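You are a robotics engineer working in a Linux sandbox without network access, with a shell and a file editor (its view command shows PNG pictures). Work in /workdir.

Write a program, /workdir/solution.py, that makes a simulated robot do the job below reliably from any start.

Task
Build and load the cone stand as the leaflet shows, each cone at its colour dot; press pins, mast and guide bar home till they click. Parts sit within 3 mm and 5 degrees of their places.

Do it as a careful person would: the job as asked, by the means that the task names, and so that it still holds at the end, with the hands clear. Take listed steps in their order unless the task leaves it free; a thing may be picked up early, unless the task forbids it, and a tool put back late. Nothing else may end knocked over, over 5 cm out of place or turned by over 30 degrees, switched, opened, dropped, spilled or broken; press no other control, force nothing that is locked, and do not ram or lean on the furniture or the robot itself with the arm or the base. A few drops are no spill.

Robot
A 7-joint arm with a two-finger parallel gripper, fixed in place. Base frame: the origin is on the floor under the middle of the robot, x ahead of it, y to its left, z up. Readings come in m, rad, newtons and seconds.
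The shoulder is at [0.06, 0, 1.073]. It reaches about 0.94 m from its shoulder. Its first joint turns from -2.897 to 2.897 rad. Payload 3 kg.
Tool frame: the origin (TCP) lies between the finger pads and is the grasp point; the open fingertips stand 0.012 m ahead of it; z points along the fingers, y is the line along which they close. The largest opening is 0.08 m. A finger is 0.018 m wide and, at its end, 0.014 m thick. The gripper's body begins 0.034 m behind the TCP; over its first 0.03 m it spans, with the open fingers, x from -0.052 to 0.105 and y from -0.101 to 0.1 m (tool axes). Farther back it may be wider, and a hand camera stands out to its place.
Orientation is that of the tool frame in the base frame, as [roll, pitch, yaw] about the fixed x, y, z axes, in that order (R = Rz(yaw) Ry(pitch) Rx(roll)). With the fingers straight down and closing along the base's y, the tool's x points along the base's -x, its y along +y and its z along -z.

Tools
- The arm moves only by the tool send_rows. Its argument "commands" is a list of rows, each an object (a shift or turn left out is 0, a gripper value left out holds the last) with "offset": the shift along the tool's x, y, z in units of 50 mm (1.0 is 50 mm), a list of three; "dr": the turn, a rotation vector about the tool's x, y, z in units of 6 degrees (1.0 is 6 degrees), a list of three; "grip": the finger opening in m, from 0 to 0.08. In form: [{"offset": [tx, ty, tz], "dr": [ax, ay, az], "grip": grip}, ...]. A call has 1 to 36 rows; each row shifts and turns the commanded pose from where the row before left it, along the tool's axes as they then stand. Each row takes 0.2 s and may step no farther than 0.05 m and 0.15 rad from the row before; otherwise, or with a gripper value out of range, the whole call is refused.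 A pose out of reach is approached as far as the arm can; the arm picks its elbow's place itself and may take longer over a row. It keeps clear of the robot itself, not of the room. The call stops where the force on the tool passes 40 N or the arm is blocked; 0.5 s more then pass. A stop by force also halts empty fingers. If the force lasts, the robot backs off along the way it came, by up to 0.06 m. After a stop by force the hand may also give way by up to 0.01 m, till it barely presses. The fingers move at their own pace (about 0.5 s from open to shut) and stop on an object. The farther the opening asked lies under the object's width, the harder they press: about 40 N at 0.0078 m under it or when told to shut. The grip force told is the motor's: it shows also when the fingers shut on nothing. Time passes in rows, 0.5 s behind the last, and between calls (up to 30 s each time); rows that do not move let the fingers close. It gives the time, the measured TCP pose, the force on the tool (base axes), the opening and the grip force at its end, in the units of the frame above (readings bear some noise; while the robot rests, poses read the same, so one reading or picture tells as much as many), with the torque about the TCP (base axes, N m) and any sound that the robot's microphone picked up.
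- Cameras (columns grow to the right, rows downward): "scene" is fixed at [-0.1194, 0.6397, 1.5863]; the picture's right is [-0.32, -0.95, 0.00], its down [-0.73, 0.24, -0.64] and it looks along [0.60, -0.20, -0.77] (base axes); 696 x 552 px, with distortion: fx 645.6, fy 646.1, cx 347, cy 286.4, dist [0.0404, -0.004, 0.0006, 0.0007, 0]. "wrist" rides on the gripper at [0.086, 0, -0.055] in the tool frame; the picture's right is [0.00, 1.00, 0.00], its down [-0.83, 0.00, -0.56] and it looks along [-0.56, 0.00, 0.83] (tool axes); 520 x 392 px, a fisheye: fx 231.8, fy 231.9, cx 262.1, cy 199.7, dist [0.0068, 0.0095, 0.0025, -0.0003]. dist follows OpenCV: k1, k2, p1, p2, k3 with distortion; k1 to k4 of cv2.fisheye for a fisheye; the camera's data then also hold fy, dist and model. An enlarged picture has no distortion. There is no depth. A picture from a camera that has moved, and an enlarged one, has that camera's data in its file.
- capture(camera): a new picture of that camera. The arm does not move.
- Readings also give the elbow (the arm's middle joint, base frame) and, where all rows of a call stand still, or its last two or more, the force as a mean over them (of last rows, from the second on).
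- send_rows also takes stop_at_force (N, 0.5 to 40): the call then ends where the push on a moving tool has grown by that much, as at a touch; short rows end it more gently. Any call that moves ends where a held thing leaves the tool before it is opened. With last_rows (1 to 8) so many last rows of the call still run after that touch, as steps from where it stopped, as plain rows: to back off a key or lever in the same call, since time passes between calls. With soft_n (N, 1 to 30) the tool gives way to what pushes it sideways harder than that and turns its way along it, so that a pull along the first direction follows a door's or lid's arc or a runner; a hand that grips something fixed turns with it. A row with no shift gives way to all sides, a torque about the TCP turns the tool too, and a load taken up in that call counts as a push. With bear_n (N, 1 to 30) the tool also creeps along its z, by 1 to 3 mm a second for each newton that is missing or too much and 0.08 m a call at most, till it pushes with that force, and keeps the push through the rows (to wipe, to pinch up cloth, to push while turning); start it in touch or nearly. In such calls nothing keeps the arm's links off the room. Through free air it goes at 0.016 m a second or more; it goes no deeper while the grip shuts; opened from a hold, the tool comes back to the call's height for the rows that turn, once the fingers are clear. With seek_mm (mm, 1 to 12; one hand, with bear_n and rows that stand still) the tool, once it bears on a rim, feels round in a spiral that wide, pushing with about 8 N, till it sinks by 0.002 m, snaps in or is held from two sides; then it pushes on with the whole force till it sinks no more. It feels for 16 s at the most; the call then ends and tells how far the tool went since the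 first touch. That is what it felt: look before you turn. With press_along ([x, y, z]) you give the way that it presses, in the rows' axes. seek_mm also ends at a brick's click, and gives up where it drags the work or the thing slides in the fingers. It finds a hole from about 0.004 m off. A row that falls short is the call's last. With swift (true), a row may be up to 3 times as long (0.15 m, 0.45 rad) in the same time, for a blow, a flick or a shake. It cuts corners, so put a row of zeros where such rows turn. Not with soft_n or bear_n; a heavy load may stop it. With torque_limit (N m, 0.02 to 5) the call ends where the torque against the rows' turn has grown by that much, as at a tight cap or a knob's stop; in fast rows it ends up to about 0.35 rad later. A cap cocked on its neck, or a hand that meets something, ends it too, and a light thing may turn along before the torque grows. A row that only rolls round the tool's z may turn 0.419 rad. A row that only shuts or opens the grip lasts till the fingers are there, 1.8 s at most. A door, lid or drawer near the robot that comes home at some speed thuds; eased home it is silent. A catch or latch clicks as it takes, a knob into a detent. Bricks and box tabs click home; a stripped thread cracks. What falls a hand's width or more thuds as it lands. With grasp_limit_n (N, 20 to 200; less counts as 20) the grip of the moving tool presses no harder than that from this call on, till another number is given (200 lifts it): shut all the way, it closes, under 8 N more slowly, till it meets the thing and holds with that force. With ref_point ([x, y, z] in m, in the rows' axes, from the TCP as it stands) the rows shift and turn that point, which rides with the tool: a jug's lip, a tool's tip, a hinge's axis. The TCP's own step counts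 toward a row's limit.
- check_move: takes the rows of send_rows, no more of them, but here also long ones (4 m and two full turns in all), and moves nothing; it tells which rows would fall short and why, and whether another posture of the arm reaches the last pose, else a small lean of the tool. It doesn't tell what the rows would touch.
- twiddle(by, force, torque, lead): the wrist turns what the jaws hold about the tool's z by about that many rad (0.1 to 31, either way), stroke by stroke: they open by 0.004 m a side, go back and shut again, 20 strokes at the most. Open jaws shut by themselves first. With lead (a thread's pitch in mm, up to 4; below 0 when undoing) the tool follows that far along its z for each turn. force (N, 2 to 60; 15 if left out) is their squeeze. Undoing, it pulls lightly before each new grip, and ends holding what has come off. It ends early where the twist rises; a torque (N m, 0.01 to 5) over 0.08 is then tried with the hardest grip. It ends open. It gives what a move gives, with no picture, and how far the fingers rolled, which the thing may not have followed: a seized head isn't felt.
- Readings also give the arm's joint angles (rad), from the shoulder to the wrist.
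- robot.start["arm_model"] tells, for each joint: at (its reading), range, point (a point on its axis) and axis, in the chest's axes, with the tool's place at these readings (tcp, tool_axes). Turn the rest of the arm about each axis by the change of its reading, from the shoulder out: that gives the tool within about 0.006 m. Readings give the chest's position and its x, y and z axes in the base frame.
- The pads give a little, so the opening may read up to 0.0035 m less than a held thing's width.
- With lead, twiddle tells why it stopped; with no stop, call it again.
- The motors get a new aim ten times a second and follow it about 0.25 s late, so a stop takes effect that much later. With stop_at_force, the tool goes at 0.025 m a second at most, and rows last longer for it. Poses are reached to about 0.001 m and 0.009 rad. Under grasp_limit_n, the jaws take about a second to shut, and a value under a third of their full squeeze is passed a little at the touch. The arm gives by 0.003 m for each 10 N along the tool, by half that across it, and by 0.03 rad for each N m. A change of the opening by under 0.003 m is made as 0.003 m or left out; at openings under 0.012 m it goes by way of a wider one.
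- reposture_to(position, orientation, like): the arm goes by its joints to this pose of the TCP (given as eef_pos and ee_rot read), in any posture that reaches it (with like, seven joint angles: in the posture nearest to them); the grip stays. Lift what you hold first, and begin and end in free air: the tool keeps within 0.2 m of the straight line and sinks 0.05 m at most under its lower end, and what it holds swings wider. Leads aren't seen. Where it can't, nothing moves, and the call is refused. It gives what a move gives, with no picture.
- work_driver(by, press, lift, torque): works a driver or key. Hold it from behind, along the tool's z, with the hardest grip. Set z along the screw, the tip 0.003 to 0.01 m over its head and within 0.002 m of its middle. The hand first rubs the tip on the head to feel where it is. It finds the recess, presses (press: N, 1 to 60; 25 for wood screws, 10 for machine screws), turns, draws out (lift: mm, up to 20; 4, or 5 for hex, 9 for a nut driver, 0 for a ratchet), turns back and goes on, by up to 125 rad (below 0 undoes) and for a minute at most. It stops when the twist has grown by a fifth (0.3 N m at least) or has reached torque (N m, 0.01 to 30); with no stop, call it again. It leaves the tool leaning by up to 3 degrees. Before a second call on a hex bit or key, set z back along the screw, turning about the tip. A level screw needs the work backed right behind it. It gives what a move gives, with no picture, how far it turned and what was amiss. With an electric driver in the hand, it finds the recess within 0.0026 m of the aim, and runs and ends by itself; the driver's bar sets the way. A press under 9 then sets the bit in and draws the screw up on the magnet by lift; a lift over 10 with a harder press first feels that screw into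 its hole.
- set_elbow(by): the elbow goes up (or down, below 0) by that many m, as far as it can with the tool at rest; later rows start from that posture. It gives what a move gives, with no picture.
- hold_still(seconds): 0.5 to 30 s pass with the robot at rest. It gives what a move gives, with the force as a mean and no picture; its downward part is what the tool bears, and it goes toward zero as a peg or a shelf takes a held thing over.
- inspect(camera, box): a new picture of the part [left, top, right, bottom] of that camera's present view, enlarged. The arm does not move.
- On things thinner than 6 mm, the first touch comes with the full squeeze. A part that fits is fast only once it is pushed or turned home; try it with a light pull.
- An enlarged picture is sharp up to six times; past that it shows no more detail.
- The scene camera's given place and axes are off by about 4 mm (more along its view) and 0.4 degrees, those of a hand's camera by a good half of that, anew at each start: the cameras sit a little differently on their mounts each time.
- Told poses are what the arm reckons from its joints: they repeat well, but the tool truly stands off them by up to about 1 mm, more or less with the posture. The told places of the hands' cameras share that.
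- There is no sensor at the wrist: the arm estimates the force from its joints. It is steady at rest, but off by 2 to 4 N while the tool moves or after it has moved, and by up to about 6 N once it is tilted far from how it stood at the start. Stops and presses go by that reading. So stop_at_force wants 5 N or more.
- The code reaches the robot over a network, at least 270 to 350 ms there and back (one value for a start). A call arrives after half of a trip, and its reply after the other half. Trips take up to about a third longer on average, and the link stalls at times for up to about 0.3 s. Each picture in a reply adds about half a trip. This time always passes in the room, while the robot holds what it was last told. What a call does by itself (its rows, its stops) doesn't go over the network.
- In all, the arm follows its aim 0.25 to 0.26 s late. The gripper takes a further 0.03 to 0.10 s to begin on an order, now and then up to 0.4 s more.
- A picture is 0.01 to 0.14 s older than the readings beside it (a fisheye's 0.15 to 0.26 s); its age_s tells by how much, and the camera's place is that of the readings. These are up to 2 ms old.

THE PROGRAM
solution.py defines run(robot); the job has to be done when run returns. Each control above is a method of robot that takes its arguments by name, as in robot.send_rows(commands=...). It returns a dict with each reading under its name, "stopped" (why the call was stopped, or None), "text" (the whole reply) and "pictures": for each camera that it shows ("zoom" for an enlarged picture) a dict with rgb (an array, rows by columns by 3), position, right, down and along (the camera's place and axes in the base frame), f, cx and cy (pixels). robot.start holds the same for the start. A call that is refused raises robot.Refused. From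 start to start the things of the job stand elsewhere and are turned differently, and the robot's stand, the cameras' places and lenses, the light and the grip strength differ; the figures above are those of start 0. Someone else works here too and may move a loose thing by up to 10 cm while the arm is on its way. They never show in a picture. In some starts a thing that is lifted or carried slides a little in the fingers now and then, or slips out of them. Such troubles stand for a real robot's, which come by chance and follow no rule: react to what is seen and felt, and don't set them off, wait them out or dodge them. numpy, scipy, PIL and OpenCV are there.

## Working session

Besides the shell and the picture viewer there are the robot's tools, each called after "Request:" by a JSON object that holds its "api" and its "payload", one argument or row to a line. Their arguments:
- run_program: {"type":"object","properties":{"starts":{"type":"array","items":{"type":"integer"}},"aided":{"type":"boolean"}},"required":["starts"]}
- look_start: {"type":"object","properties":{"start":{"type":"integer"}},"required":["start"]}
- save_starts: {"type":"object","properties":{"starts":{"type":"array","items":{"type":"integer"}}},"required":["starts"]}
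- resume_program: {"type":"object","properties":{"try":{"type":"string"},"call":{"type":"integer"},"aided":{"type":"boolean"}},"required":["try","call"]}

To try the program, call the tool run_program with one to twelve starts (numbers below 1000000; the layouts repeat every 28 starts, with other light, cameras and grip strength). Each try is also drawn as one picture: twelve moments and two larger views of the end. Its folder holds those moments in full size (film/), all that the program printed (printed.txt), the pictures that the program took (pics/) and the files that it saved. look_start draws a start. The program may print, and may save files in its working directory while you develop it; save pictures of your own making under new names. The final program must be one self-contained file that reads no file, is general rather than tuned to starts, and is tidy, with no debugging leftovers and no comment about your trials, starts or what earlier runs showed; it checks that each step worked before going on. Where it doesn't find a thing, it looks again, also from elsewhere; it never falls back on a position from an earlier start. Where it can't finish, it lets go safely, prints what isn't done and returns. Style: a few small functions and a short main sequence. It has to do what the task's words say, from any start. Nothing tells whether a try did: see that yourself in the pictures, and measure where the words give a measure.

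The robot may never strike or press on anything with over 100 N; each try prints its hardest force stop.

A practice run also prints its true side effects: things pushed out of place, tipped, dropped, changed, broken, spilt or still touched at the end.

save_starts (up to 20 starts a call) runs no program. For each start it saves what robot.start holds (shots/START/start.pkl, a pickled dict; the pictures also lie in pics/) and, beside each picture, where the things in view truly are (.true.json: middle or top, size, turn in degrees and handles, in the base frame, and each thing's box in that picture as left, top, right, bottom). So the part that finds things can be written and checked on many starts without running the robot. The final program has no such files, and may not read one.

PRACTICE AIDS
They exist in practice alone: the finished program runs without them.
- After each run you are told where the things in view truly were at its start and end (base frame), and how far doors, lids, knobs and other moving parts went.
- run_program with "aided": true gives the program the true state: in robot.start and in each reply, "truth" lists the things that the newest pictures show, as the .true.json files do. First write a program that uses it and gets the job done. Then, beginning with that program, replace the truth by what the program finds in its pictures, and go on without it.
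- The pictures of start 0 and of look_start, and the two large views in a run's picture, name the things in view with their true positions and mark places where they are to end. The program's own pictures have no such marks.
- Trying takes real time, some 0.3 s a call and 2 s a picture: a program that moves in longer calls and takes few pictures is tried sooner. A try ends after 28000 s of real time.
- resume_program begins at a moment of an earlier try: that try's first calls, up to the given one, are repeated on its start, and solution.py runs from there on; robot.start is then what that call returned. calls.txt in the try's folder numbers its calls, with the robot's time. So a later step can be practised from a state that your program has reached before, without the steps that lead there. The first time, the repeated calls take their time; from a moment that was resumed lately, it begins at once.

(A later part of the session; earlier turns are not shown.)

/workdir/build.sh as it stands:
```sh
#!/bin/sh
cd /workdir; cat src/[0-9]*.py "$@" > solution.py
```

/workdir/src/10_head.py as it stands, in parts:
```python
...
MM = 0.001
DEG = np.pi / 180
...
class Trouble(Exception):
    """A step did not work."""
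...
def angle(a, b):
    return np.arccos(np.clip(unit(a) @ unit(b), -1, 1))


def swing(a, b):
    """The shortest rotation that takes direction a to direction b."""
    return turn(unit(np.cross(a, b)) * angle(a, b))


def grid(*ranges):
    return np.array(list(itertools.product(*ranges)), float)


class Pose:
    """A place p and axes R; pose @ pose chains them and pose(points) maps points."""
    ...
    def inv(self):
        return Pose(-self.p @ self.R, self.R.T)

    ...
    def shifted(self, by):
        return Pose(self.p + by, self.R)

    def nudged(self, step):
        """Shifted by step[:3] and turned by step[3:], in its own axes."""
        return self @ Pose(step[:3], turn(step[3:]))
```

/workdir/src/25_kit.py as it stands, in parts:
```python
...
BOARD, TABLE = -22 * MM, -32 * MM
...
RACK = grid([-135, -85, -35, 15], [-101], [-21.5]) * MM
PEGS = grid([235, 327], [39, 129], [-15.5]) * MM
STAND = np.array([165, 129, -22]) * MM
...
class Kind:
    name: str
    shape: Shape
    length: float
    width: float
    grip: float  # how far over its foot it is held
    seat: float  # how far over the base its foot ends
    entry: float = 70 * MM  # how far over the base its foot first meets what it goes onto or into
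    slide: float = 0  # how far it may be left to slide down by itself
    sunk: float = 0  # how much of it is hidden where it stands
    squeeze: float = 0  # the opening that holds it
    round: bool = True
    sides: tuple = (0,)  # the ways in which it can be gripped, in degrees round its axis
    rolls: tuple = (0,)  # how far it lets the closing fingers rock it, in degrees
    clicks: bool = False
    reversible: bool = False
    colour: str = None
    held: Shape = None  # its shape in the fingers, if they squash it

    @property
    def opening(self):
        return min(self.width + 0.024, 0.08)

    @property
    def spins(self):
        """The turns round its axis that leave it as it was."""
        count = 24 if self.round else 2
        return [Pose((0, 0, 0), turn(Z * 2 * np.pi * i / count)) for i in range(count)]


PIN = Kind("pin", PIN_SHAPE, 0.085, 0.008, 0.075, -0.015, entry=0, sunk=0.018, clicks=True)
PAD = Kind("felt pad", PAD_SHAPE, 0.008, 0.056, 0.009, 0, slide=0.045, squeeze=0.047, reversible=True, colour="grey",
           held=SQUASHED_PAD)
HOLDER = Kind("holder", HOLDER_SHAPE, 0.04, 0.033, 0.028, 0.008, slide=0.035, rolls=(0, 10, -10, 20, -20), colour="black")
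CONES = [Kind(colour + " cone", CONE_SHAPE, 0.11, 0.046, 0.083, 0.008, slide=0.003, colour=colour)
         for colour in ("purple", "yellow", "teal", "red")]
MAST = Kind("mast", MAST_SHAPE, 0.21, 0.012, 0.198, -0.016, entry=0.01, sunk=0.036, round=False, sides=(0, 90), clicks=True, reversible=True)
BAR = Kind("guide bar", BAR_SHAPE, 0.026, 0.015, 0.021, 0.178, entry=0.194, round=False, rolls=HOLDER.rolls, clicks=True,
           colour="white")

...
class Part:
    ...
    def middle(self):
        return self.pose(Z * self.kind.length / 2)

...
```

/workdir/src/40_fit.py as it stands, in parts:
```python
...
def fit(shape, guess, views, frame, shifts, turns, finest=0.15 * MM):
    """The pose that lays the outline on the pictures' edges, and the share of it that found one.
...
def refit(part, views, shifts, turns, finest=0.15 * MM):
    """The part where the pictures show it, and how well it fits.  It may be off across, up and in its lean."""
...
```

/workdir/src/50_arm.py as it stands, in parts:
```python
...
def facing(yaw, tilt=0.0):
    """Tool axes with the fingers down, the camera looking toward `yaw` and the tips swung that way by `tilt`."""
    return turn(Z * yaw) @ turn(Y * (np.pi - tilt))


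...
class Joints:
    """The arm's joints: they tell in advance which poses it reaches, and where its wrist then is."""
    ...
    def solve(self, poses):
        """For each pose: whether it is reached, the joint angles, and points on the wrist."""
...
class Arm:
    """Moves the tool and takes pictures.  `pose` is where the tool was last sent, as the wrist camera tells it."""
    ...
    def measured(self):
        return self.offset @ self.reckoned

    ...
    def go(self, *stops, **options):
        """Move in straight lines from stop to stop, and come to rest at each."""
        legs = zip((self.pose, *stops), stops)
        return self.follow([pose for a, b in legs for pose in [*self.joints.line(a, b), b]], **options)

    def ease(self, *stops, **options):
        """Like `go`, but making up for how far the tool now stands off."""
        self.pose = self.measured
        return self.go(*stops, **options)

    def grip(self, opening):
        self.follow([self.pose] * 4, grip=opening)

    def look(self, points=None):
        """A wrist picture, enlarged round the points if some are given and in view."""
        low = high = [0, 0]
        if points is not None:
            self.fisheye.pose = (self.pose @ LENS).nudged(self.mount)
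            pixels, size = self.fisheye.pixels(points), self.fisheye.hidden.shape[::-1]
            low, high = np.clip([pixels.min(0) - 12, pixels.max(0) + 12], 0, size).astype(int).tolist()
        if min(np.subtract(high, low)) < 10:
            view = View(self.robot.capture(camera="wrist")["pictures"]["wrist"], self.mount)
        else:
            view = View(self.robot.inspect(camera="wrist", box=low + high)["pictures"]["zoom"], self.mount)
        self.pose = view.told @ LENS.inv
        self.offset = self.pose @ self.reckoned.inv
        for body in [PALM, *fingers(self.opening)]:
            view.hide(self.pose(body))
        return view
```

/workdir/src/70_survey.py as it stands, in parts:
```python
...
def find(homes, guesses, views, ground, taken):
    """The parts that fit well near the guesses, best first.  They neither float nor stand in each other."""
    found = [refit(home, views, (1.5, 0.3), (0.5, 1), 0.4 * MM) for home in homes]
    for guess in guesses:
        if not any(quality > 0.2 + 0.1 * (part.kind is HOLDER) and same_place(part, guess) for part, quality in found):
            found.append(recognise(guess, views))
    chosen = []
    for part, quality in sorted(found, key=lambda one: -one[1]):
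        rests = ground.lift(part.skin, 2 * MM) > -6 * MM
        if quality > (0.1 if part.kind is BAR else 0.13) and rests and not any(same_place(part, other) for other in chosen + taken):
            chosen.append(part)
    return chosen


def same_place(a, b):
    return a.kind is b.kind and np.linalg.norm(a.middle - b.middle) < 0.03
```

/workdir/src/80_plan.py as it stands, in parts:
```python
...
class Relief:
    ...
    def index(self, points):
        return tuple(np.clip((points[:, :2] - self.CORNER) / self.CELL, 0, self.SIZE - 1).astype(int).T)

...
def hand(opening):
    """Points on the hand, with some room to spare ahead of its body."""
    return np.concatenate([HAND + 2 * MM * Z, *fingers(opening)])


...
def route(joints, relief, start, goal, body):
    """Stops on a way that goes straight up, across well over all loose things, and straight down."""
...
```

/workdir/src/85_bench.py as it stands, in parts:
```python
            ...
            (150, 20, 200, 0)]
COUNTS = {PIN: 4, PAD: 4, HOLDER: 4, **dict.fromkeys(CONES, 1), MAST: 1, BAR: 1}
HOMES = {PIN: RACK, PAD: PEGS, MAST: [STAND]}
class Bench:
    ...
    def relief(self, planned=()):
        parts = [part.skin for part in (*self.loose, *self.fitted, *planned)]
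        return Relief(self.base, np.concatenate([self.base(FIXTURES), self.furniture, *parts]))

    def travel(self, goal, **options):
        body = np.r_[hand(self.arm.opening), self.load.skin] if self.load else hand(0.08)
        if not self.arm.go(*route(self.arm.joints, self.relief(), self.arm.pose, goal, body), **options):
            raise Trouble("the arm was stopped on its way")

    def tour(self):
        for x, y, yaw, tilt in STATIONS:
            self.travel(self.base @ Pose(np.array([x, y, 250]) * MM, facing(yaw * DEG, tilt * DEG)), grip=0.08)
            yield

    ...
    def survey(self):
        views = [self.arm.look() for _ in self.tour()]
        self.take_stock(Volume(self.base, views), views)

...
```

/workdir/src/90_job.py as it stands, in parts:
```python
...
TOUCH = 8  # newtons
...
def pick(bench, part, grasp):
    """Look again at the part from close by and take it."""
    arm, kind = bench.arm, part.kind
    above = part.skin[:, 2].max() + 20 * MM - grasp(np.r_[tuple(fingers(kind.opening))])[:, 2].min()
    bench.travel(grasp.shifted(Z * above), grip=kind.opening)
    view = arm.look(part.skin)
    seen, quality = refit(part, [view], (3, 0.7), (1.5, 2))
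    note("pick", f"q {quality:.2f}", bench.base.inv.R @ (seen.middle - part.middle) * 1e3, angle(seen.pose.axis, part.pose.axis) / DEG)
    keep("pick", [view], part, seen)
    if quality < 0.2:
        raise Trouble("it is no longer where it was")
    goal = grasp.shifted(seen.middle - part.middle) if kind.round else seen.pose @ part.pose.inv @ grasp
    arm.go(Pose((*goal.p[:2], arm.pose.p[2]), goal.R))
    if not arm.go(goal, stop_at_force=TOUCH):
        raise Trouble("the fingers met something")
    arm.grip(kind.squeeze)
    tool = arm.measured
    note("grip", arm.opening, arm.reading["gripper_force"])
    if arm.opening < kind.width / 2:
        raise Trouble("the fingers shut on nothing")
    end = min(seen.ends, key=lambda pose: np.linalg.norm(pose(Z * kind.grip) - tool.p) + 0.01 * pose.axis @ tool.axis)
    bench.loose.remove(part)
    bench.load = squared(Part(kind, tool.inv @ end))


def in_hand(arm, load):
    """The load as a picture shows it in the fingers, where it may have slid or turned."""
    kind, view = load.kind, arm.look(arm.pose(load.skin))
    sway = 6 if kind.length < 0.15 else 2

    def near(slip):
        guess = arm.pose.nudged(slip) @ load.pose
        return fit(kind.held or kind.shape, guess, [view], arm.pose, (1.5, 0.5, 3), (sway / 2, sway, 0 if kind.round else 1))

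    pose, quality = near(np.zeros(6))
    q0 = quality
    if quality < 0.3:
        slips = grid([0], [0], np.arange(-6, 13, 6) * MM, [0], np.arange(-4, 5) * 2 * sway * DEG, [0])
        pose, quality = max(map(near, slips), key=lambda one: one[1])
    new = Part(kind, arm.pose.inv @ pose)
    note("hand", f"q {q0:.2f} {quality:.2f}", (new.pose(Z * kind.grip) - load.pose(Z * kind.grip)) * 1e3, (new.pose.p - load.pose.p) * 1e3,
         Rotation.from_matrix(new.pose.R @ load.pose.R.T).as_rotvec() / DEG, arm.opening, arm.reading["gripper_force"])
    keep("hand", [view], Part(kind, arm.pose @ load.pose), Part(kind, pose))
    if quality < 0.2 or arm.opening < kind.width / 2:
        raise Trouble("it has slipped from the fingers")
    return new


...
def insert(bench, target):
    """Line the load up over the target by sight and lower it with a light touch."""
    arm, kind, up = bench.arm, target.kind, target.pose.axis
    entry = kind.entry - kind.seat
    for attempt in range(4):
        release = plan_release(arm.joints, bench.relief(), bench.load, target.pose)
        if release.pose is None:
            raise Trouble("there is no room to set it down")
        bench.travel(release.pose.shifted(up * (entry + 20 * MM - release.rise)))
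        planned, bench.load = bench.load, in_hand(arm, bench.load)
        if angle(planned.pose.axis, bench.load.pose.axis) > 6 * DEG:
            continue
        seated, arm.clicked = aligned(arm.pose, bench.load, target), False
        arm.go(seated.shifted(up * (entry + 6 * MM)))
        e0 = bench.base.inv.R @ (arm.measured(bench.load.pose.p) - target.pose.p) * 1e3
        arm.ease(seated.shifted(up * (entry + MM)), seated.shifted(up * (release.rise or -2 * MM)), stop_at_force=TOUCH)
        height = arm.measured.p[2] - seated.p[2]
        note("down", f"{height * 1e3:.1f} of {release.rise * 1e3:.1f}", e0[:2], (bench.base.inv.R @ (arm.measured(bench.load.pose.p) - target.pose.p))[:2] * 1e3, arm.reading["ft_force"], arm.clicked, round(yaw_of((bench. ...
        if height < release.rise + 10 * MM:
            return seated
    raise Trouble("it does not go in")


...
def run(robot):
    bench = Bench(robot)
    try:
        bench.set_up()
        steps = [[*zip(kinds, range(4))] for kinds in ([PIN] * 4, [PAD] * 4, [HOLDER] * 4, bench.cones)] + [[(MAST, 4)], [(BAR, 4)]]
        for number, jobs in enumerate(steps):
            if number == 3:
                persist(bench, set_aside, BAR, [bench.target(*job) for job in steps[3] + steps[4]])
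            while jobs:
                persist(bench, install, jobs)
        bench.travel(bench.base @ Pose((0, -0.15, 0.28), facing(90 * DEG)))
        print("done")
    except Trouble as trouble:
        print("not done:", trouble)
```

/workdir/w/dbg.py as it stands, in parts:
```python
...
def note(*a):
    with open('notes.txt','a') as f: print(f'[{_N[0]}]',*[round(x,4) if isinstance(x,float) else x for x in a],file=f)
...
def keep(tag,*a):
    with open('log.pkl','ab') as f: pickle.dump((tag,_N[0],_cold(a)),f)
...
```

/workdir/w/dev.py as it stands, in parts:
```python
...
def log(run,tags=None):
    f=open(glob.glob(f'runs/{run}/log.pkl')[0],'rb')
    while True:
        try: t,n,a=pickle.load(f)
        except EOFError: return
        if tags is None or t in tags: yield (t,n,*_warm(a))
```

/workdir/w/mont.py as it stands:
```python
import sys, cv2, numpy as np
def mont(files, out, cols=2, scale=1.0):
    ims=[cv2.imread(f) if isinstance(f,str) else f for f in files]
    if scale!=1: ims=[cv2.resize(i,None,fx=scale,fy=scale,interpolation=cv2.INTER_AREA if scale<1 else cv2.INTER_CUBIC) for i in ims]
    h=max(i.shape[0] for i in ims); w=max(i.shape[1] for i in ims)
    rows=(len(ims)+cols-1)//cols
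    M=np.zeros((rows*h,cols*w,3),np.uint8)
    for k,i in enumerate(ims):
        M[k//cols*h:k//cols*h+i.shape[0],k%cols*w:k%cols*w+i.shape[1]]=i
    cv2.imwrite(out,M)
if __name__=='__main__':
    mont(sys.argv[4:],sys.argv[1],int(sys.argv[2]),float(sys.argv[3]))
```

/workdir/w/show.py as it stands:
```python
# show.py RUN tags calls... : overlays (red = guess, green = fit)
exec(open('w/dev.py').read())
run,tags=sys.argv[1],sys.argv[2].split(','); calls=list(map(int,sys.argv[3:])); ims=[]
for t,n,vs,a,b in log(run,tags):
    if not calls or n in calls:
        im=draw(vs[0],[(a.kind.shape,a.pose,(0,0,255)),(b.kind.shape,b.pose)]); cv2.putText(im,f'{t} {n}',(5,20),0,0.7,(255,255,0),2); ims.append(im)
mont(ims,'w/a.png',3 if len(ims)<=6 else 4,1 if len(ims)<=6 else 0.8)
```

Request:
{"api": "run_program", "payload": {
  "starts": [56,31],
  "aided": true
}}

```text
start 56: the program ran to its end; ended at 556 s after 284 calls; force stops 0; side effects: none; picture: runs/014_start56/film.png
truly, at the start (base frame, m): felt pad middle [0.739, 0.414, 0.76], turned -45.0 degrees; cone holder middle [0.623, 0.316, 0.769], turned -141.0 degrees; overlock cone middle [0.234, 0.712, 0.804], turned -45.0 degrees; felt pad middle [0.804, 0.349, 0.76], turned -45.0 degrees; cone holder middle [0.537, 0.318, 0.769], turned 0.0 degrees; overlock cone middle [0.366, 0.667, 0.804], turned -132.0 degrees; felt pad middle [0.675, 0.35, 0.76], turned -45.0 degrees; cone holder middle [0.634, 0.25, 0.769], turned -162.0 degrees; overlock cone middle [0.236, 0.584, 0.804], turned 112.0 degrees; felt pad middle [0.74, 0.285, 0.76], turned -45.0 degrees; cone holder middle [0.46, 0.341, 0.769], turned -146.0 degrees; overlock cone middle [0.301, 0.774, 0.804], turned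 -45.0 degrees; spool pin middle [0.315, 0.513, 0.791], turned -45.0 degrees; spool pin middle [0.35, 0.477, 0.791], turned -45.0 degrees; spool pin middle [0.385, 0.442, 0.791], turned -45.0 degrees; spool pin middle [0.421, 0.407, 0.791], turned -45.0 degrees
truly, at the end (base frame, m): felt pad middle [0.509, 0.462, 0.775], turned 1.0 degrees; cone holder middle [0.564, 0.406, 0.799], turned -118.0 degrees; overlock cone middle [0.399, 0.572, 0.834], turned -60.0 degrees; felt pad middle [0.565, 0.405, 0.775], turned -103.0 degrees; overlock cone middle [0.454, 0.516, 0.834], turned -102.0 degrees; felt pad middle [0.454, 0.516, 0.775], turned 0.0 degrees; overlock cone middle [0.51, 0.462, 0.834], turned 82.0 degrees; felt pad middle [0.399, 0.572, 0.775], turned 15.0 degrees; overlock cone middle [0.565, 0.407, 0.834], turned -45.0 degrees; guide mast middle [0.523, 0.53, 0.86], turned -45.0 degrees; thread guide bar middle [0.523, 0.53, 0.967], turned -45.0 degrees; cone stand base middle [0.493, 0.5, 0.765], turned -45.0 degrees; cone stand kit board middle [0.491, 0.499, 0.757], turned -45.0 degrees
done

start 31: the program ran to its end; ended at 627 s after 291 calls; force stops 0; side effects: none; picture: runs/014_start31/film.png
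truly, at the start (base frame, m): felt pad middle [0.703, 0.378, 0.76], turned -45.0 degrees; cone holder middle [0.486, 0.276, 0.769], turned 11.0 degrees; overlock cone middle [0.129, 0.667, 0.804], turned 50.0 degrees; felt pad middle [0.769, 0.313, 0.76], turned -45.0 degrees; cone holder middle [0.584, 0.222, 0.769], turned -120.0 degrees; overlock cone middle [0.302, 0.646, 0.804], turned -48.0 degrees; felt pad middle [0.64, 0.315, 0.76], turned -45.0 degrees; cone holder middle [0.559, 0.295, 0.769], turned 137.0 degrees; overlock cone middle [0.2, 0.535, 0.804], turned 152.0 degrees; felt pad middle [0.705, 0.25, 0.76], turned -45.0 degrees; cone holder middle [0.535, 0.14, 0.765], turned -56.0 degrees; overlock cone middle [0.258, 0.786, 0.804], turned 133.0 degrees; spool pin middle [0.279, 0.477, 0.791], turned -45.0 degrees; spool pin middle [0.315, 0.442, 0.791], turned -45.0 degrees; spool pin middle [0.35, 0.407, 0.791], turned -45.0 degrees; spool pin middle [0.385, 0.371, 0.791], turned -45.0 degrees
truly, at the end (base frame, m): felt pad middle [0.473, 0.425, 0.775], turned -105.0 degrees; overlock cone middle [0.362, 0.535, 0.834], turned 49.0 degrees; felt pad middle [0.529, 0.37, 0.775], turned 15.0 degrees; overlock cone middle [0.419, 0.481, 0.834], turned -33.0 degrees; felt pad middle [0.419, 0.48, 0.775], turned -1.0 degrees; overlock cone middle [0.474, 0.426, 0.834], turned 122.0 degrees; felt pad middle [0.364, 0.536, 0.775], turned 16.0 degrees; overlock cone middle [0.53, 0.371, 0.834], turned 58.0 degrees; guide mast middle [0.487, 0.494, 0.86], turned -45.0 degrees; thread guide bar middle [0.487, 0.494, 0.967], turned -44.0 degrees; cone stand base middle [0.458, 0.465, 0.765], turned -45.0 degrees; cone stand kit board middle [0.456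, 0.463, 0.757], turned -45.0 degrees
it is no longer where it was 10
done
```

View /workdir/runs/014_start31/film.png

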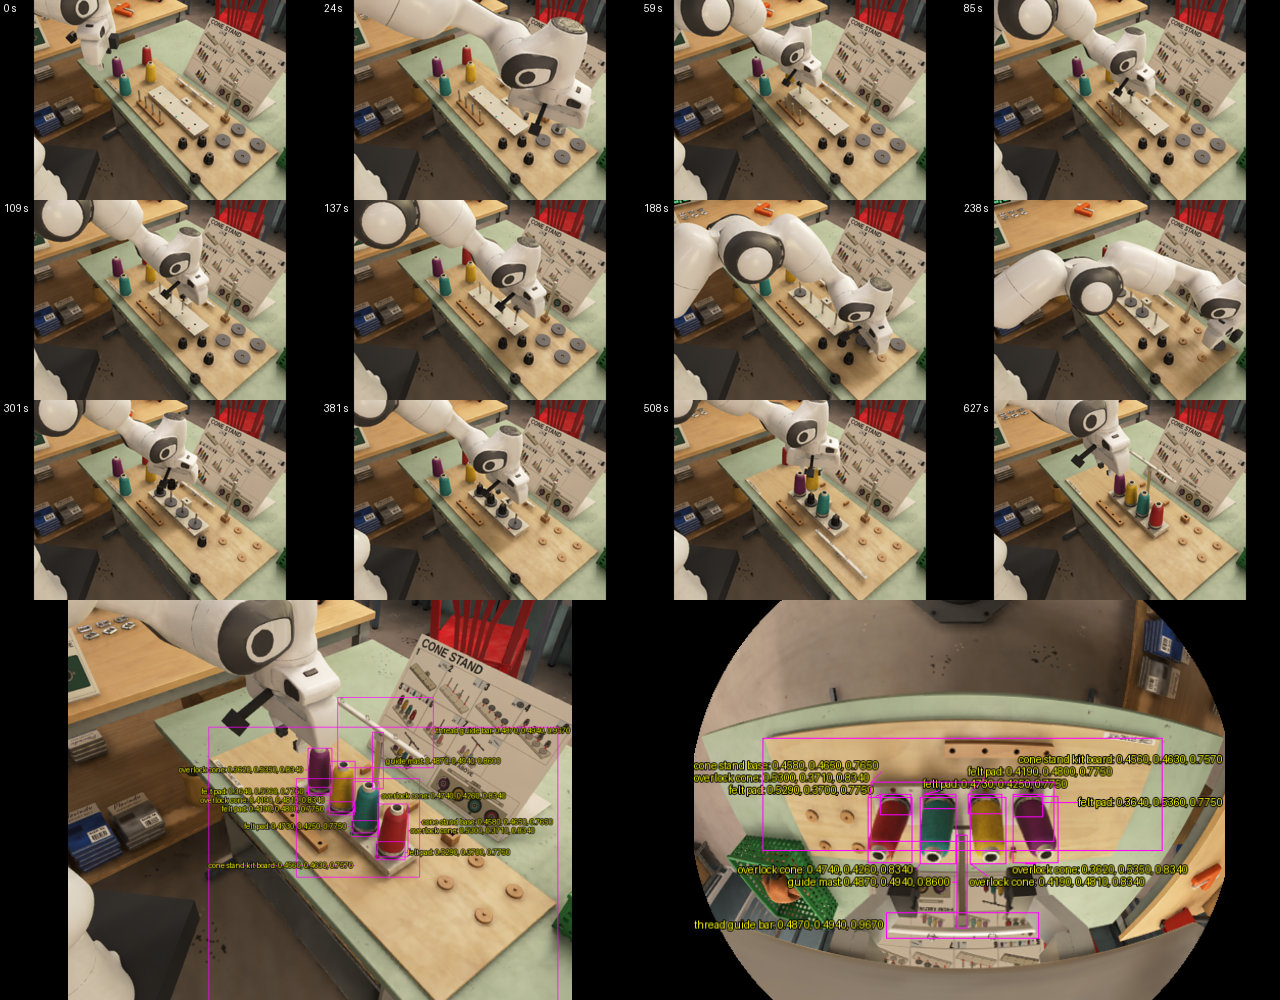

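```bash
cd /workdir; cut -c1-170 runs/014_start31/notes.txt | grep -v "HEARD\|grip" | sed -n '1,9p;32,200p'
```

```text
[18] base [445.  451.8 771.4] 6 0.2784
[18] stock pin(16,-102,-22|1) pin(-34,-102,-22|0) pin(-84,-101,-22|0) pin(-134,-101,-22|0) fel(328,39,-16|0) fel(236,129,-16|0) fel(236,39,-16|0) fel(328,128,-16|0) hol(1
[18] CHOOSE pin [-134.4 -101.5  -21.9] cost 0.01 rise 0 135 0
[20] pick q 0.65 [-1.2  1.1  0.2] 0.3862
[25] hand q 0.73 0.73 [ 0.8  0.2 -0.5] [ 0.6  0.2 -0.5] [ 0.  -0.1 -0. ] 0.0078 37.9
[27] down 2.7 of 0.0 [-0.3 -0.1] [-0.6  0. ] [0.8, 0.5, -3.4] False 105 0
[28] press [-0.   0.6  2.7] [-0.2  0.3 -0. ] [-0.2, -0.8, 3.0] False
[29] press [-0.4  0.3  2.3] [ 0.2 -0.1 -0. ] [-1.0, 0.1, 8.4] False
[30] press [ 0.2  0.  -0.2] [ 0.1 -0.1 -0. ] [-2.6, -0.3, 8.5] True
[77] press [0.6 0.2 4.3] [ 0.2  0.1 -0.1] [-1.6, -0.5, 10.8] False
[78] press [0.2 0.5 3.8] [ 0.  -0.3 -0. ] [-1.0, -0.1, 12.7] False
[79] press [ 0.3  0.4 -0.3] [ 0.  -0.3 -0. ] [0.1, 0.5, 13.4] True
[83] check q 0.73 [-0.1  1.1  0.3] [ 0.6 -0.7 57.3]
[83] CHOOSE felt pad [327.7  38.7 -16.3] cost 0.68 rise 0 60 0
[85] pick q 0.71 [-0.8  1.6  1.4] 0.2596
[90] hand q 0.64 0.64 [ 1.1  0.3 -0.9] [ 1.2  0.2 -0.9] [0.5 0.6 0. ] 0.0473 2.9
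[92] down 30.6 of 30.9 [ 0.3 -0.4] [ 0.5 -0.3] [-0.8, -0.5, -0.3] False 120 1
[95] check q 0.72 [-0.   0.3 -0.2] [-0.1  0.2 57.3]
[95] CHOOSE felt pad [235.6  38.9 -16.3] cost 0.68 rise 0 75 0
[97] pick q 0.69 [-0.7  1.3  1.6] 0.2515
[102] hand q 0.64 0.64 [ 0.1  0.2 -0.8] [ 0.2  0.2 -0.8] [0.1 0.3 0. ] 0.0478 2.6
[104] down 31.1 of 30.6 [ 0.7 -0.1] [ 0.6 -0.7] [-0.6, -0.3, 1.5] False 120 1
[107] check q 0.72 [-0.1 -0.2 -0. ] [-0.   0.3 57.3]
[107] CHOOSE felt pad [235.6 128.9 -16.5] cost 0.85 rise 0 180 0
[109] pick q 0.61 [-1.2  0.7  2. ] 0.3583
[114] hand q 0.59 0.59 [ 0.1  0.2 -0.8] [ 0.1  0.2 -0.8] [-0.1  0.1  0. ] 0.0476 3.4
[116] down 30.1 of 30.2 [ 0.2 -0.2] [-0.  -0.3] [0.3, 1.1, 0.8] False 120 0
[119] check q 0.72 [-0.  -0.5 -0.1] [-0.1  0.2 57.3]
[119] CHOOSE felt pad [327.8 128.4 -16.2] cost 0.93 rise 0 0 0
[121] pick q 0.71 [-0.3  1.7  1.5] 0.5043
[126] hand q 0.59 0.59 [-0.1  0.2 -0.4] [-0.   0.2 -0.4] [-0.4  0.1  0. ] 0.0476 3.1
[128] down 29.8 of 30.5 [-0.2 -1.1] [ 0.9 -0.3] [0.6, 0.4, 0.6] False 60 1
[131] check q 0.71 [ 0.5 -0.2 -0.1] [ 0.1  0.3 57.3]
[131] CHOOSE holder [154.5 -97.2 -22.2] cost 0.12 rise 0 75 0
[133] pick q 0.61 [-0.9  0.9  0.6] 0.1414
[138] hand q 0.63 0.63 [-0.2  0.2 -0.1] [-0.2  0.2 -0.1] [-0.1  0.1  0. ] 0.0331 37.8
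[140] down 4.0 of 4.3 [0.4 0.2] [ 0.4 -0.7] [-0.5, 1.4, 0.7] False 120 0
[143] check q 0.44 [ 0.1 -1.   0.8] [ 0.3 -0.4 57.3]
[143] CHOOSE holder [261.7 -65.9 -22.4] cost 0.13 rise 0 90 0
[145] pick q 0.63 [-1.1  1.   1. ] 0.4701
[150] hand q 0.64 0.64 [-1.   0.2  0.3] [-1.   0.2  0.3] [-0.1 -0.   0. ] 0.0328 37.6
[152] down 4.6 of 4.3 [ 0.1 -0.6] [0.1 0.1] [0.7, 0.6, 1.2] False 120 1
[155] check q 0.45 [-0.4 -0.3  0.7] [ 0.2 -0.  57.3]
[155] CHOOSE holder [192.4 -31.9 -22.7] cost 0.20 rise 0 0 1
[157] pick q 0.01 [1.  0.2 0.1] 0.5439
[157] TROUBLE it is no longer where it was
[169] stock hol(180,-100,-22|0) hol(285,-152,-25|21) pur(-376,-72,-26|2) yel(-238,33,-24|1) tea(-232,-117,-22|0) red(-368,101,-25|1) mas(166,128,-22|0) gui(-29,135,-24|1)
[169] CHOOSE holder [180.4 -99.8 -22.2] cost 0.12 rise 0 75 0
[171] pick q 0.63 [-1.   1.3  0.7] 0.2619
[176] hand q 0.62 0.62 [-0.3  0.4  0. ] [-0.2  0.1  0. ] [ 0.6  0.2 -0. ] 0.0331 38.2
[178] down 4.6 of 4.8 [-0.2 -0.7] [-0.  -0.9] [0.9, -0.3, 1.8] False 90 1
[181] check q 0.43 [-0.3 -0.3  0.5] [ 0.1 -0.1 57.3]
[181] CHOOSE holder [ 285.1 -152.3  -24.6] cost 0.25 rise 0 62 21
[183] pick q 0.54 [-1.2  1.6  0.9] 0.8855
[188] hand q 0.63 0.63 [-0.5 -0.1  0.5] [-0.7  0.4  0.5] [-1.  -0.5  0. ] 0.0328 37.5
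[190] down 3.8 of 3.8 [0.9 0.2] [-0.1 -0.3] [0.6, 0.4, 1.6] False 75 0
[193] check q 0.45 [-0.2 -0.5  0.6] [-0.  -0.1 57.3]
[193] CHOOSE guide bar [-29.2 134.9 -23.9] cost 0.19 rise 0 180 1
[195] pick q 0.38 [-0.7 -0.7  1.8] 0.7159
[203] CHOOSE teal cone [-231.9 -116.6  -21.9] cost 0.00 rise 0 120 0
[205] pick q 0.67 [-0.4  0.3  0.4] 0.5612
[210] hand q 0.65 0.65 [ 0.7  0.2 -0. ] [ 1.   0.  -0.1] [ 0.1  0.2 -0. ] 0.0444 38.1
[212] down -0.7 of 0.0 [ 0.1 -1.8] [0.3 0.3] [0.4, 0.4, 4.0] False 90 1
[215] check q 0.69 [ 0.1 -0.6 -0.2] [ 0.1  0.7 57.3]
[215] CHOOSE purple cone [-376.4  -72.3  -26.3] cost 0.01 rise 0 105 2
[217] pick q 0.41 [ 0.3 -1.4  1.1] 1.802
[222] hand q 0.37 0.37 [1.9 0.2 1.2] [-1.5 -0.6  1. ] [ 0.6 -2.3 -0. ] 0.0458 37.8
[224] down -1.8 of 0.0 [ 0.8 -0.5] [-1.  -0.1] [-0.6, 0.1, -0.4] False 105 3
[227] check q 0.69 [ 0.1 -2.7 -0.1] [-0.1  0.7 57.3]
[227] CHOOSE yellow cone [-237.6   33.2  -24.2] cost 0.02 rise 0 120 1
[229] pick q 0.63 [-0.4  0.3  2.5] 0.1132
[234] hand q 0.62 0.62 [ 0.2  0.3 -0.1] [ 0.2 -0.4 -0.1] [ 0.5 -0.  -0. ] 0.0455 38.1
[236] down 0.1 of 0.0 [ 0.1 -0.6] [-0.6 -0.3] [0.2, 1.1, -0.7] False 135 1
[239] check q 0.66 [ 0.  -0.7 -0. ] [-0.3  0.5 57.3]
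[239] CHOOSE red cone [-367.8  100.9  -24.9] cost 0.33 rise 0 120 9
[241] pick q 0.65 [-0.3  0.2  3.2] 0.3935
[246] hand q 0.59 0.59 [-0.8  0.2 -0.3] [ 0.2 -0.5 -0.5] [ 0.5  0.7 -0. ] 0.0455 38.5
[248] down 0.4 of 0.0 [ 1.4 -1.2] [-0.3  0.5] [0.1, 0.7, 1.4] False 45 11
[251] check q 0.71 [-0.7  0.2 -0.1] [ 0.4  0.5 57.3]
[251] CHOOSE mast [166.3 128.4 -21.8] cost 0.00 rise 0 89 0
[253] pick q 0.47 [-1.1 -0.4  0. ] 0.6945
[258] hand q 0.47 0.47 [-0.2  0.2 -0.5] [-1.3 -0.  -0.5] [ 0.  -0.3  0. ] 0.0119 38.1
[260] down 1.8 of 0.0 [0.8 1.5] [-0.1 -1.1] [0.3, -0.3, 2.1] False 90 0
[261] press [-0.5 -0.   1.7] [-0.1  0.1  0.1] [-0.3, -0.4, 6.9] False
[262] press [1.4 0.6 1.7] [ 0.   0.2 -0. ] [-1.4, -0.5, 12.0] False
[263] press [0.3 0.5 0.7] [ 0.3 -0.4 -0. ] [1.5, 2.5, 14.5] True
[267] check q 0.62 [-0.  -0.5 -0. ] [-0.   0.4 57.3]
[267] CHOOSE guide bar [219.9 -78.9 -24.2] cost 0.19 rise 0 0 0
[269] pick q 0.36 [4.  0.6 0.4] 0.9705
[274] hand q 0.34 0.34 [ 0.8  0.1 -1.3] [ 0.5 -0.7 -1.3] [ 2.2 -0.7  0.1] 0.0151 37.9
[276] down 16.0 of 0.0 [-0.7  0.3] [-0.   0.5] [-0.1, 1.3, 0.7] False -180 3
[278] hand q 0.36 0.36 [ 1.1  0.  -0.2] [ 1.1  0.4 -0.2] [-1.  -0.2  0. ] 0.0151 38.1
[280] down 15.8 of 0.0 [-0.4 -0.5] [0.2 1. ] [-0.3, 0.8, 0.2] False -180 2
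[282] hand q 0.34 0.34 [ 0.3 -0.   0.2] [ 0.3 -0.4  0.2] [0.9 0.2 0. ] 0.0151 37.8
[284] down 0.7 of 0.0 [-0.1 -0.1] [-0.7  0.4] [-1.5, -0.1, 6.5] False -180 2
[285] press [-0.3  1.   0.4] [ 0.1 -0.4  0. ] [-2.0, 1.1, 10.8] False
[286] press [-0.7  0.6 -1. ] [ 0.2 -0.2  0.3] [-3.1, 2.5, 12.7] True
[290] check q 0.32 [-0.3 -0.5 -0.1] [ 0.2 -0.1 57.3]
```

```bash
cd /workdir && mkdir -p old && cp -r src old/src_014 && cat > w/q.py <<'E'
exec(open('w/dev.py').read())
import matplotlib; matplotlib.use('Agg')
E
python -c "import matplotlib" 2>&1 | tail -1; cat > w/q.py <<'E'
exec(open('w/dev.py').read())
for run in sys.argv[1:]:
    Q=list(log(run,['q'])); last=None; out=[]
    for e in Q:
        q=e[3]; b=np.arctan2(e[4][1],e[4][0]-.06); d=q[0]-b
        if last is None or abs(d-last)>0.35: out.append(f'[{e[1]}] d{d:.1f} q2 {q[1]:.1f} q3 {q[2]:.1f} q4 {q[3]:.1f} q5 {q[4]:.1f} q7 {q[6]:.1f}'); last=d
    print(run,' | '.join(out))
E
python w/q.py 014_start31 014_start56; python w/show.py 014_start31 pick,hand,check 217 222 227 274 267 290; grep -n "down\|check" runs/014_start56/notes.txt | tail -n 14 | cut -c1-140
```

```text
ModuleNotFoundError: No module named 'matplotlib'
014_start31 [1] d-0.0 q2 0.3 q3 0.0 q4 1.8 q5 -0.0 q7 1.6 | [13] d0.5 q2 0.1 q3 -0.5 q4 2.1 q5 0.0 q7 -0.9 | [19] d0.1 q2 0.3 q3 -0.1 q4 2.3 q5 0.0 q7 -0.5 | [156] d0.5 q2 0.5 q3 -0.5 q4 2.1 q5 0.5 q7 1.0 | [166] d0.9 q2 0.1 q3 -1.0 q4 2.1 q5 0.1 q7 -1.0 | [168] d0.6 q2 0.3 q3 -0.6 q4 1.8 q5 0.2 q7 -2.2 | [194] d0.2 q2 0.9 q3 -0.2 q4 1.4 q5 0.2 q7 -1.6 | [199] d0.9 q2 0.3 q3 -0.9 q4 2.2 q5 0.4 q7 1.0 | [204] d0.3 q2 0.3 q3 -0.3 q4 2.2 q5 0.2 q7 -0.1 | [245] d0.8 q2 0.4 q3 -0.8 q4 2.1 q5 0.3 q7 0.5 | [252] d0.4 q2 0.7 q3 -0.6 q4 1.3 q5 0.4 q7 -0.3
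014_start56 [1] d-0.3 q2 0.5 q3 0.4 q4 1.5 q5 -0.2 q7 1.7 | [132] d0.2 q2 0.6 q3 -0.2 q4 1.9 q5 -0.1 q7 1.6 | [144] d-0.3 q2 0.6 q3 0.4 q4 1.8 q5 -0.3 q7 -0.1
96:[186] check q 0.50 [-0.1 -0.4 -0.2] [-0.2 -0.1 57.3]
104:[205] down -1.2 of 0.0 [-1.  -1.1] [0.1 0.6] [1.9, -1.6, 5.2] False 105 2
105:[208] check q 0.69 [ 0.1 -0.4 -0.5] [-0.1  0.5 57.3]
110:[217] down -0.5 of 0.0 [-0.5  1. ] [-0.2 -0.3] [0.2, -1.7, 2.3] False 90 1
111:[220] check q 0.67 [-0.2 -0.5 -0.5] [ 0.1  0.5 57.3]
116:[229] down -1.0 of 0.0 [0.6 0. ] [-0.3  0. ] [1.1, -1.0, 4.1] False 135 1
117:[232] check q 0.66 [ 0.5 -1.1  0. ] [-0.3  0.4 57.3]
122:[241] down -0.9 of 0.0 [-0.8 -0.3] [-0.7  0.6] [-1.1, -1.4, 4.4] False 120 11
123:[244] check q 0.72 [-0.1 -0.3 -0.4] [-0.2  0.5 57.3]
128:[253] down 26.1 of 0.0 [-0.5  0.6] [-0.2 -0.5] [1.1, -2.3, 2.5] False 90 9
130:[257] down 1.5 of 0.0 [ 0.4 -0.3] [0.4 0.1] [0.6, 0.4, 2.0] False 90 10
137:[266] check q 0.57 [0.1 0.6 0.6] [ 0.  -0.1 57.3]
142:[275] down 0.5 of 0.0 [0.1 0.2] [-0.3  0.8] [0.9, -2.2, 4.3] False -180 0
148:[283] check q 0.30 [0.6 0.4 0.6] [-0.3 -0.3 57.3]
```

View /workdir/w/a.png

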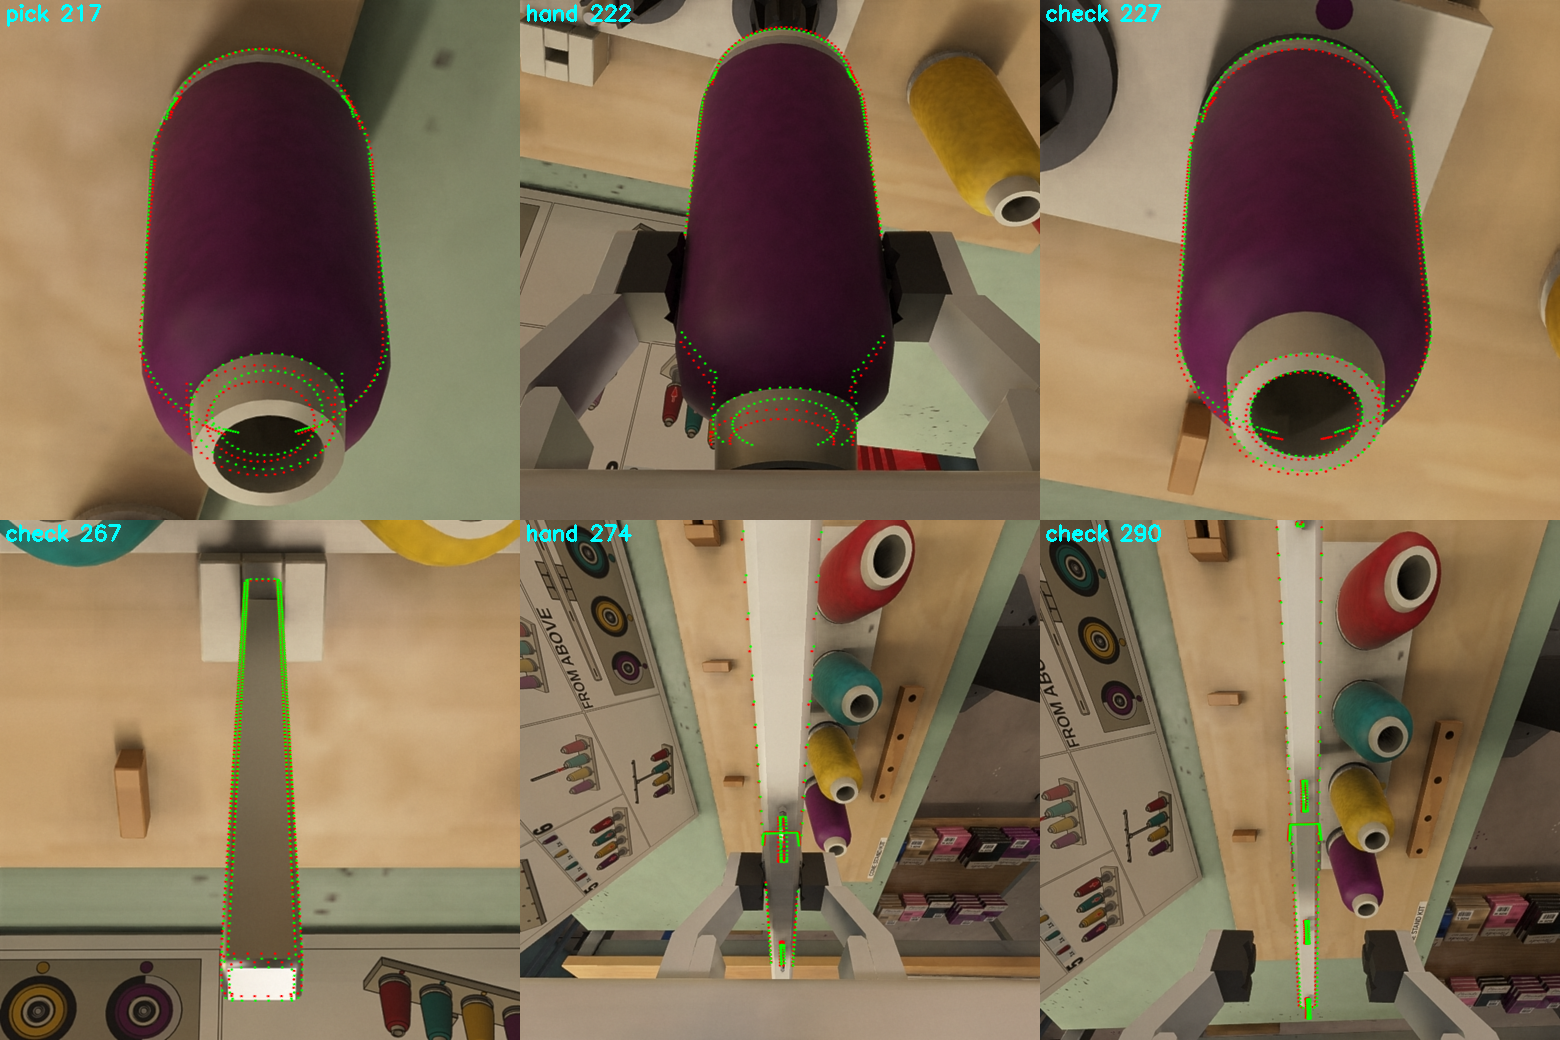

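```bash
cd /workdir && sed -n 164,170p runs/014_start31/calls.txt; cat > w/e7.py <<'E'

def run(robot):
    r=robot.start; f=lambda r:(np.round(r['joint angles'],2).tolist(),r['eef_pos'],r['elbow'],r['time_s'],r['stopped'])
    print(f(r))
    r=robot.set_elbow(by=0.1); print(f(r)); print(r['text'][:150])
    r=robot.set_elbow(by=-0.03); print(f(r))
    r=robot.set_elbow(by=0.3); print(f(r))
    arm=Arm.__new__(Arm); arm.reading=r; J=Joints(robot.start); q=J.solve([arm.reckoned])[1][0]; print(q.round(2))
    r=robot.reposture_to(position=r['eef_pos'],orientation=r['ee_rot'],like=q.tolist()); print(f(r)); print(r['text'][:150])
E
./build.sh w/e7.py
```

```text
164 334.2 s send_rows
165 334.6 s capture
166 338.1 s send_rows
167 338.5 s capture
168 343.4 s send_rows
169 343.8 s capture
170 360.9 s send_rows
```

Request:
{"api": "resume_program", "payload": {
  "try": "014_start31",
  "call": 166,
  "aided": true
}}

```text
start 31: the program ran to its end; ended at 346 s after 4 calls; force stops 0; side effects: none; picture: runs/015_start31/film.png
truly, at the start (base frame, m): felt pad middle [0.703, 0.378, 0.76], turned -45.0 degrees; cone holder middle [0.486, 0.276, 0.769], turned 11.0 degrees; overlock cone middle [0.129, 0.667, 0.804], turned 50.0 degrees; felt pad middle [0.769, 0.313, 0.76], turned -45.0 degrees; cone holder middle [0.584, 0.222, 0.769], turned -120.0 degrees; overlock cone middle [0.302, 0.646, 0.804], turned -48.0 degrees; felt pad middle [0.64, 0.315, 0.76], turned -45.0 degrees; cone holder middle [0.559, 0.295, 0.769], turned 137.0 degrees; overlock cone middle [0.2, 0.535, 0.804], turned 152.0 degrees; felt pad middle [0.705, 0.25, 0.76], turned -45.0 degrees; cone holder middle [0.535, 0.14, 0.765], turned -56.0 degrees; overlock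 cone middle [0.258, 0.786, 0.804], turned 133.0 degrees; spool pin middle [0.279, 0.477, 0.791], turned -45.0 degrees; spool pin middle [0.315, 0.442, 0.791], turned -45.0 degrees; spool pin middle [0.35, 0.407, 0.791], turned -45.0 degrees; spool pin middle [0.385, 0.371, 0.791], turned -45.0 degrees
truly, at the end (base frame, m): felt pad middle [0.473, 0.425, 0.775], turned -105.0 degrees; cone holder middle [0.363, 0.536, 0.799], turned 56.0 degrees; overlock cone middle [0.129, 0.667, 0.804], turned 50.0 degrees; felt pad middle [0.529, 0.37, 0.775], turned 15.0 degrees; cone holder middle [0.419, 0.481, 0.799], turned -90.0 degrees; overlock cone middle [0.302, 0.646, 0.804], turned -48.0 degrees; felt pad middle [0.419, 0.481, 0.775], turned -1.0 degrees; cone holder middle [0.503, 0.256, 0.769], turned 136.0 degrees; overlock cone middle [0.2, 0.535, 0.804], turned 152.0 degrees; felt pad middle [0.364, 0.536, 0.775], turned 16.0 degrees; cone holder middle [0.535, 0.14, 0.765], turned -56.0 degrees; overlock cone middle [0.258, 0.786, 0.804], turned 133.0 degrees; spool pin middle [0.363, 0.535, 0.798], turned -75.0 degrees; spool pin middle [0.419, 0.481, 0.797], turned -59.0 degrees; spool pin middle [0.474, 0.426, 0.798], turned -90.0 degrees; spool pin middle [0.529, 0.37, 0.798], turned -45.0 degrees
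([1.27, 0.14, -0.95, 2.1, 0.13, 0.96, -0.98], [0.5865, 0.1844, 1.0209], [0.151, 0.0659, 1.38], 338.1, None)
([1.27, 0.14, -0.95, 2.1, 0.13, 0.96, -0.98], [0.5864, 0.1844, 1.0209], [0.151, 0.0659, 1.38], 339.4, None)
time_s: 339.4
eef_pos: [0.5864, 0.1844, 1.0209]
ee_rot: [-3.136, 0.002, -1.92]
ft_force: [-0.4, 0.0, -0.6]
torque: [0.03, -0.02, 0.01]
gripper_width: 
([1.68, 0.48, -1.45, 2.08, 0.55, 1.07, -1.26], [0.5864, 0.1849, 1.0208], [0.125, 0.1609, 1.349], 341.2, None)
([1.52, 0.22, -1.22, 2.1, 0.25, 0.97, -1.06], [0.5863, 0.1842, 1.0204], [0.143, 0.0928, 1.375], 342.8, None)
[ 0.34  0.08 -0.    2.11 -0.    0.95 -0.88]
([0.33, 0.08, 0.01, 2.1, 0.0, 0.95, -0.89], [0.5868, 0.1842, 1.0203], [0.1621, 0.0348, 1.381], 345.8, None)
time_s: 345.8
eef_pos: [0.5868, 0.1842, 1.0203]
ee_rot: [3.141, 0.005, -1.92]
ft_force: [0.3, 1.3, -0.7]
torque: [-0.08, -0.05, -0.07]
gripper_width:
```

```bash
cd /workdir && ls src old
python - <<'E'
def sub(f,a,b):
    s=open(f).read(); assert a in s,(f,a); open(f,'w').write(s.replace(a,b))
# arm: settle + posture
sub('src/50_arm.py','''    def grip(self, opening):''','''    def settle(self, pose):
        """Go to a pose as exactly as can be."""
        self.go(pose)
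        for _ in range(3):
            if np.linalg.norm((self.measured.p - pose.p)[:2]) > 0.35 * MM:
                self.ease(pose)

    @property
    def askew(self):
        """Whether the elbow has wandered to one side."""
        return abs(self.reading["joint angles"][2]) > 0.7

    def straighten(self):
        like = self.joints.solve([self.pose])[1][0].tolist()
        self.reading = self.robot.reposture_to(position=self.reading["eef_pos"], orientation=self.reading["ee_rot"], like=like)
        self.pose = self.measured

    def grip(self, opening):''')
sub('src/85_bench.py','''    def travel(self, goal, **options):
        body = np.r_[hand(self.arm.opening), self.load.skin] if self.load else hand(0.08)
        if not self.arm.go(*route(self.arm.joints, self.relief(), self.arm.pose, goal, body), **options):
            raise Trouble("the arm was stopped on its way")
''','''    def travel(self, goal, **options):
        arm, perch = self.arm, self.base @ PERCH
        body = np.r_[hand(arm.opening), self.load.skin] if self.load else hand(0.08)
        for stop in [perch, goal] if arm.askew and not self.load else [goal]:
            if not arm.go(*route(arm.joints, self.relief(), arm.pose, stop, body), **options):
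                raise Trouble("the arm was stopped on its way")
            if stop is perch:
                arm.straighten()
''')
sub('src/85_bench.py','COUNTS = {','PERCH = Pose((0, -0.13, 0.3), facing(90 * DEG))\nCOUNTS = {')
sub('src/90_job.py','bench.base @ Pose((0, -0.15, 0.28), facing(90 * DEG))','bench.base @ PERCH')
# snap standing parts onto their level
sub('src/70_survey.py','''def same_place(a, b):''','''def levelled(part, base):
    """A part that all but stands on the board, the table or a peg is taken to stand there."""
    foot = base.inv(part.pose.p)
    level = min([0, BOARD, TABLE, *PEGS[:part.kind is PAD, 2]], key=lambda z: abs(z - foot[2]))
    if angle(part.pose.axis, Z) > 4 * DEG or abs(level - foot[2]) > 5 * MM or part.kind.sunk:
        return part
    return Part(part.kind, Pose((*part.middle[:2], base.p[2] + level), swing(part.pose.axis, Z) @ part.pose.R))


def same_place(a, b):''')
sub('src/70_survey.py','            chosen.append(part)','            chosen.append(levelled(part, ground.base))')
sub('src/25_kit.py','[-15.5])','[-15])')
# two looks at long parts, slips, seek
sub('src/50_arm.py','''    def look(self, points=None):''','''    def looks(self, part):
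        """An enlarged picture of a part, and of a long part a second one of what lies near its foot."""
        skin = part.skin
        reach = np.linalg.norm(skin - part.pose.p, axis=1)
        return [self.look(points) for points in [skin, skin[reach < 0.055]][:1 + (reach.max() > 0.125)]]

    def look(self, points=None):''')
s=open('src/90_job.py').read()
s=s.replace('''    view = arm.look(part.skin)
    seen, quality = refit(part, [view], (3, 0.7), (1.5, 2))''','''    views = arm.looks(part)
    seen, quality = refit(part, views, (3, 0.7 if part.upright else 2), (1.5, 2))''').replace('keep("pick", [view]','keep("pick", views')
a=s.index('    kind, view = load.kind, arm.look('); b=s.index('    new = Part(kind, arm.pose.inv @ pose)')
s=s[:a]+'''    kind, views = load.kind, arm.looks(Part(load.kind, arm.pose @ load.pose))
    sway = 6 if kind in (PIN, PAD, HOLDER, *CONES) else 2.5

    def near(slip):
        turns = (1.5, sway, 0) if kind.round else (0.3, sway, 0.5)
        return fit(kind.held or kind.shape, arm.pose.nudged(slip) @ load.pose, views, arm.pose, (1.5, 0.5, 2.5), turns)

    pose, quality = near(np.zeros(6))
    q0 = quality
    if quality < 0.8 * kind.clear:
        slips = grid([0], [0], np.arange(-5, 11, 5) * MM, [0], np.arange(-4, 5) * 2 * sway * DEG, [0])
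        pose, quality = max(map(near, slips), key=lambda one: one[1])
'''+s[b:]
s=s.replace('keep("hand", [view]','keep("hand", views')
s=s.replace('''        arm.go(seated.shifted(up * (entry + 6 * MM)))
''','''        arm.settle(seated.shifted(up * (entry + 4 * MM)))
''').replace('''        arm.ease(seated.shifted(up * (entry + MM)), seated.shifted(up * (release.rise or -2 * MM)), stop_at_force=TOUCH)
        height''','''        arm.ease(seated.shifted(up * (release.rise or -2 * MM)), stop_at_force=TOUCH)
        if kind is not PAD and abs(arm.measured.p[2] - seated.p[2] - entry) < 3 * MM:
            arm.feel(seated.axis, -up)
            note("seek", arm.reading["text"].split("\\n")[-1][:200], arm.clicked)
        height''')
open('src/90_job.py','w').write(s)
sub('src/25_kit.py','    held: Shape = None','    clear: float = 0.6  # how well its outline fits a close picture\n    held: Shape = None')
sub('src/25_kit.py','sides=(0, 90), clicks=True, reversible=True)','sides=(0, 90),\n            clicks=True, reversible=True, clear=0.48)')
sub('src/25_kit.py','           colour="white")','           colour="white", clear=0.34)')
sub('src/25_kit.py','entry=0, sunk=0.018, clicks=True)','entry=0, sunk=0.018, clicks=True, clear=0.7)')
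E
grep -rn "seek" w/*.py | head
```

```text
old:
src_014

src:
10_head.py
20_shapes.py
25_kit.py
30_camera.py
40_fit.py
50_arm.py
60_base.py
70_survey.py
80_plan.py
85_bench.py
90_job.py
```

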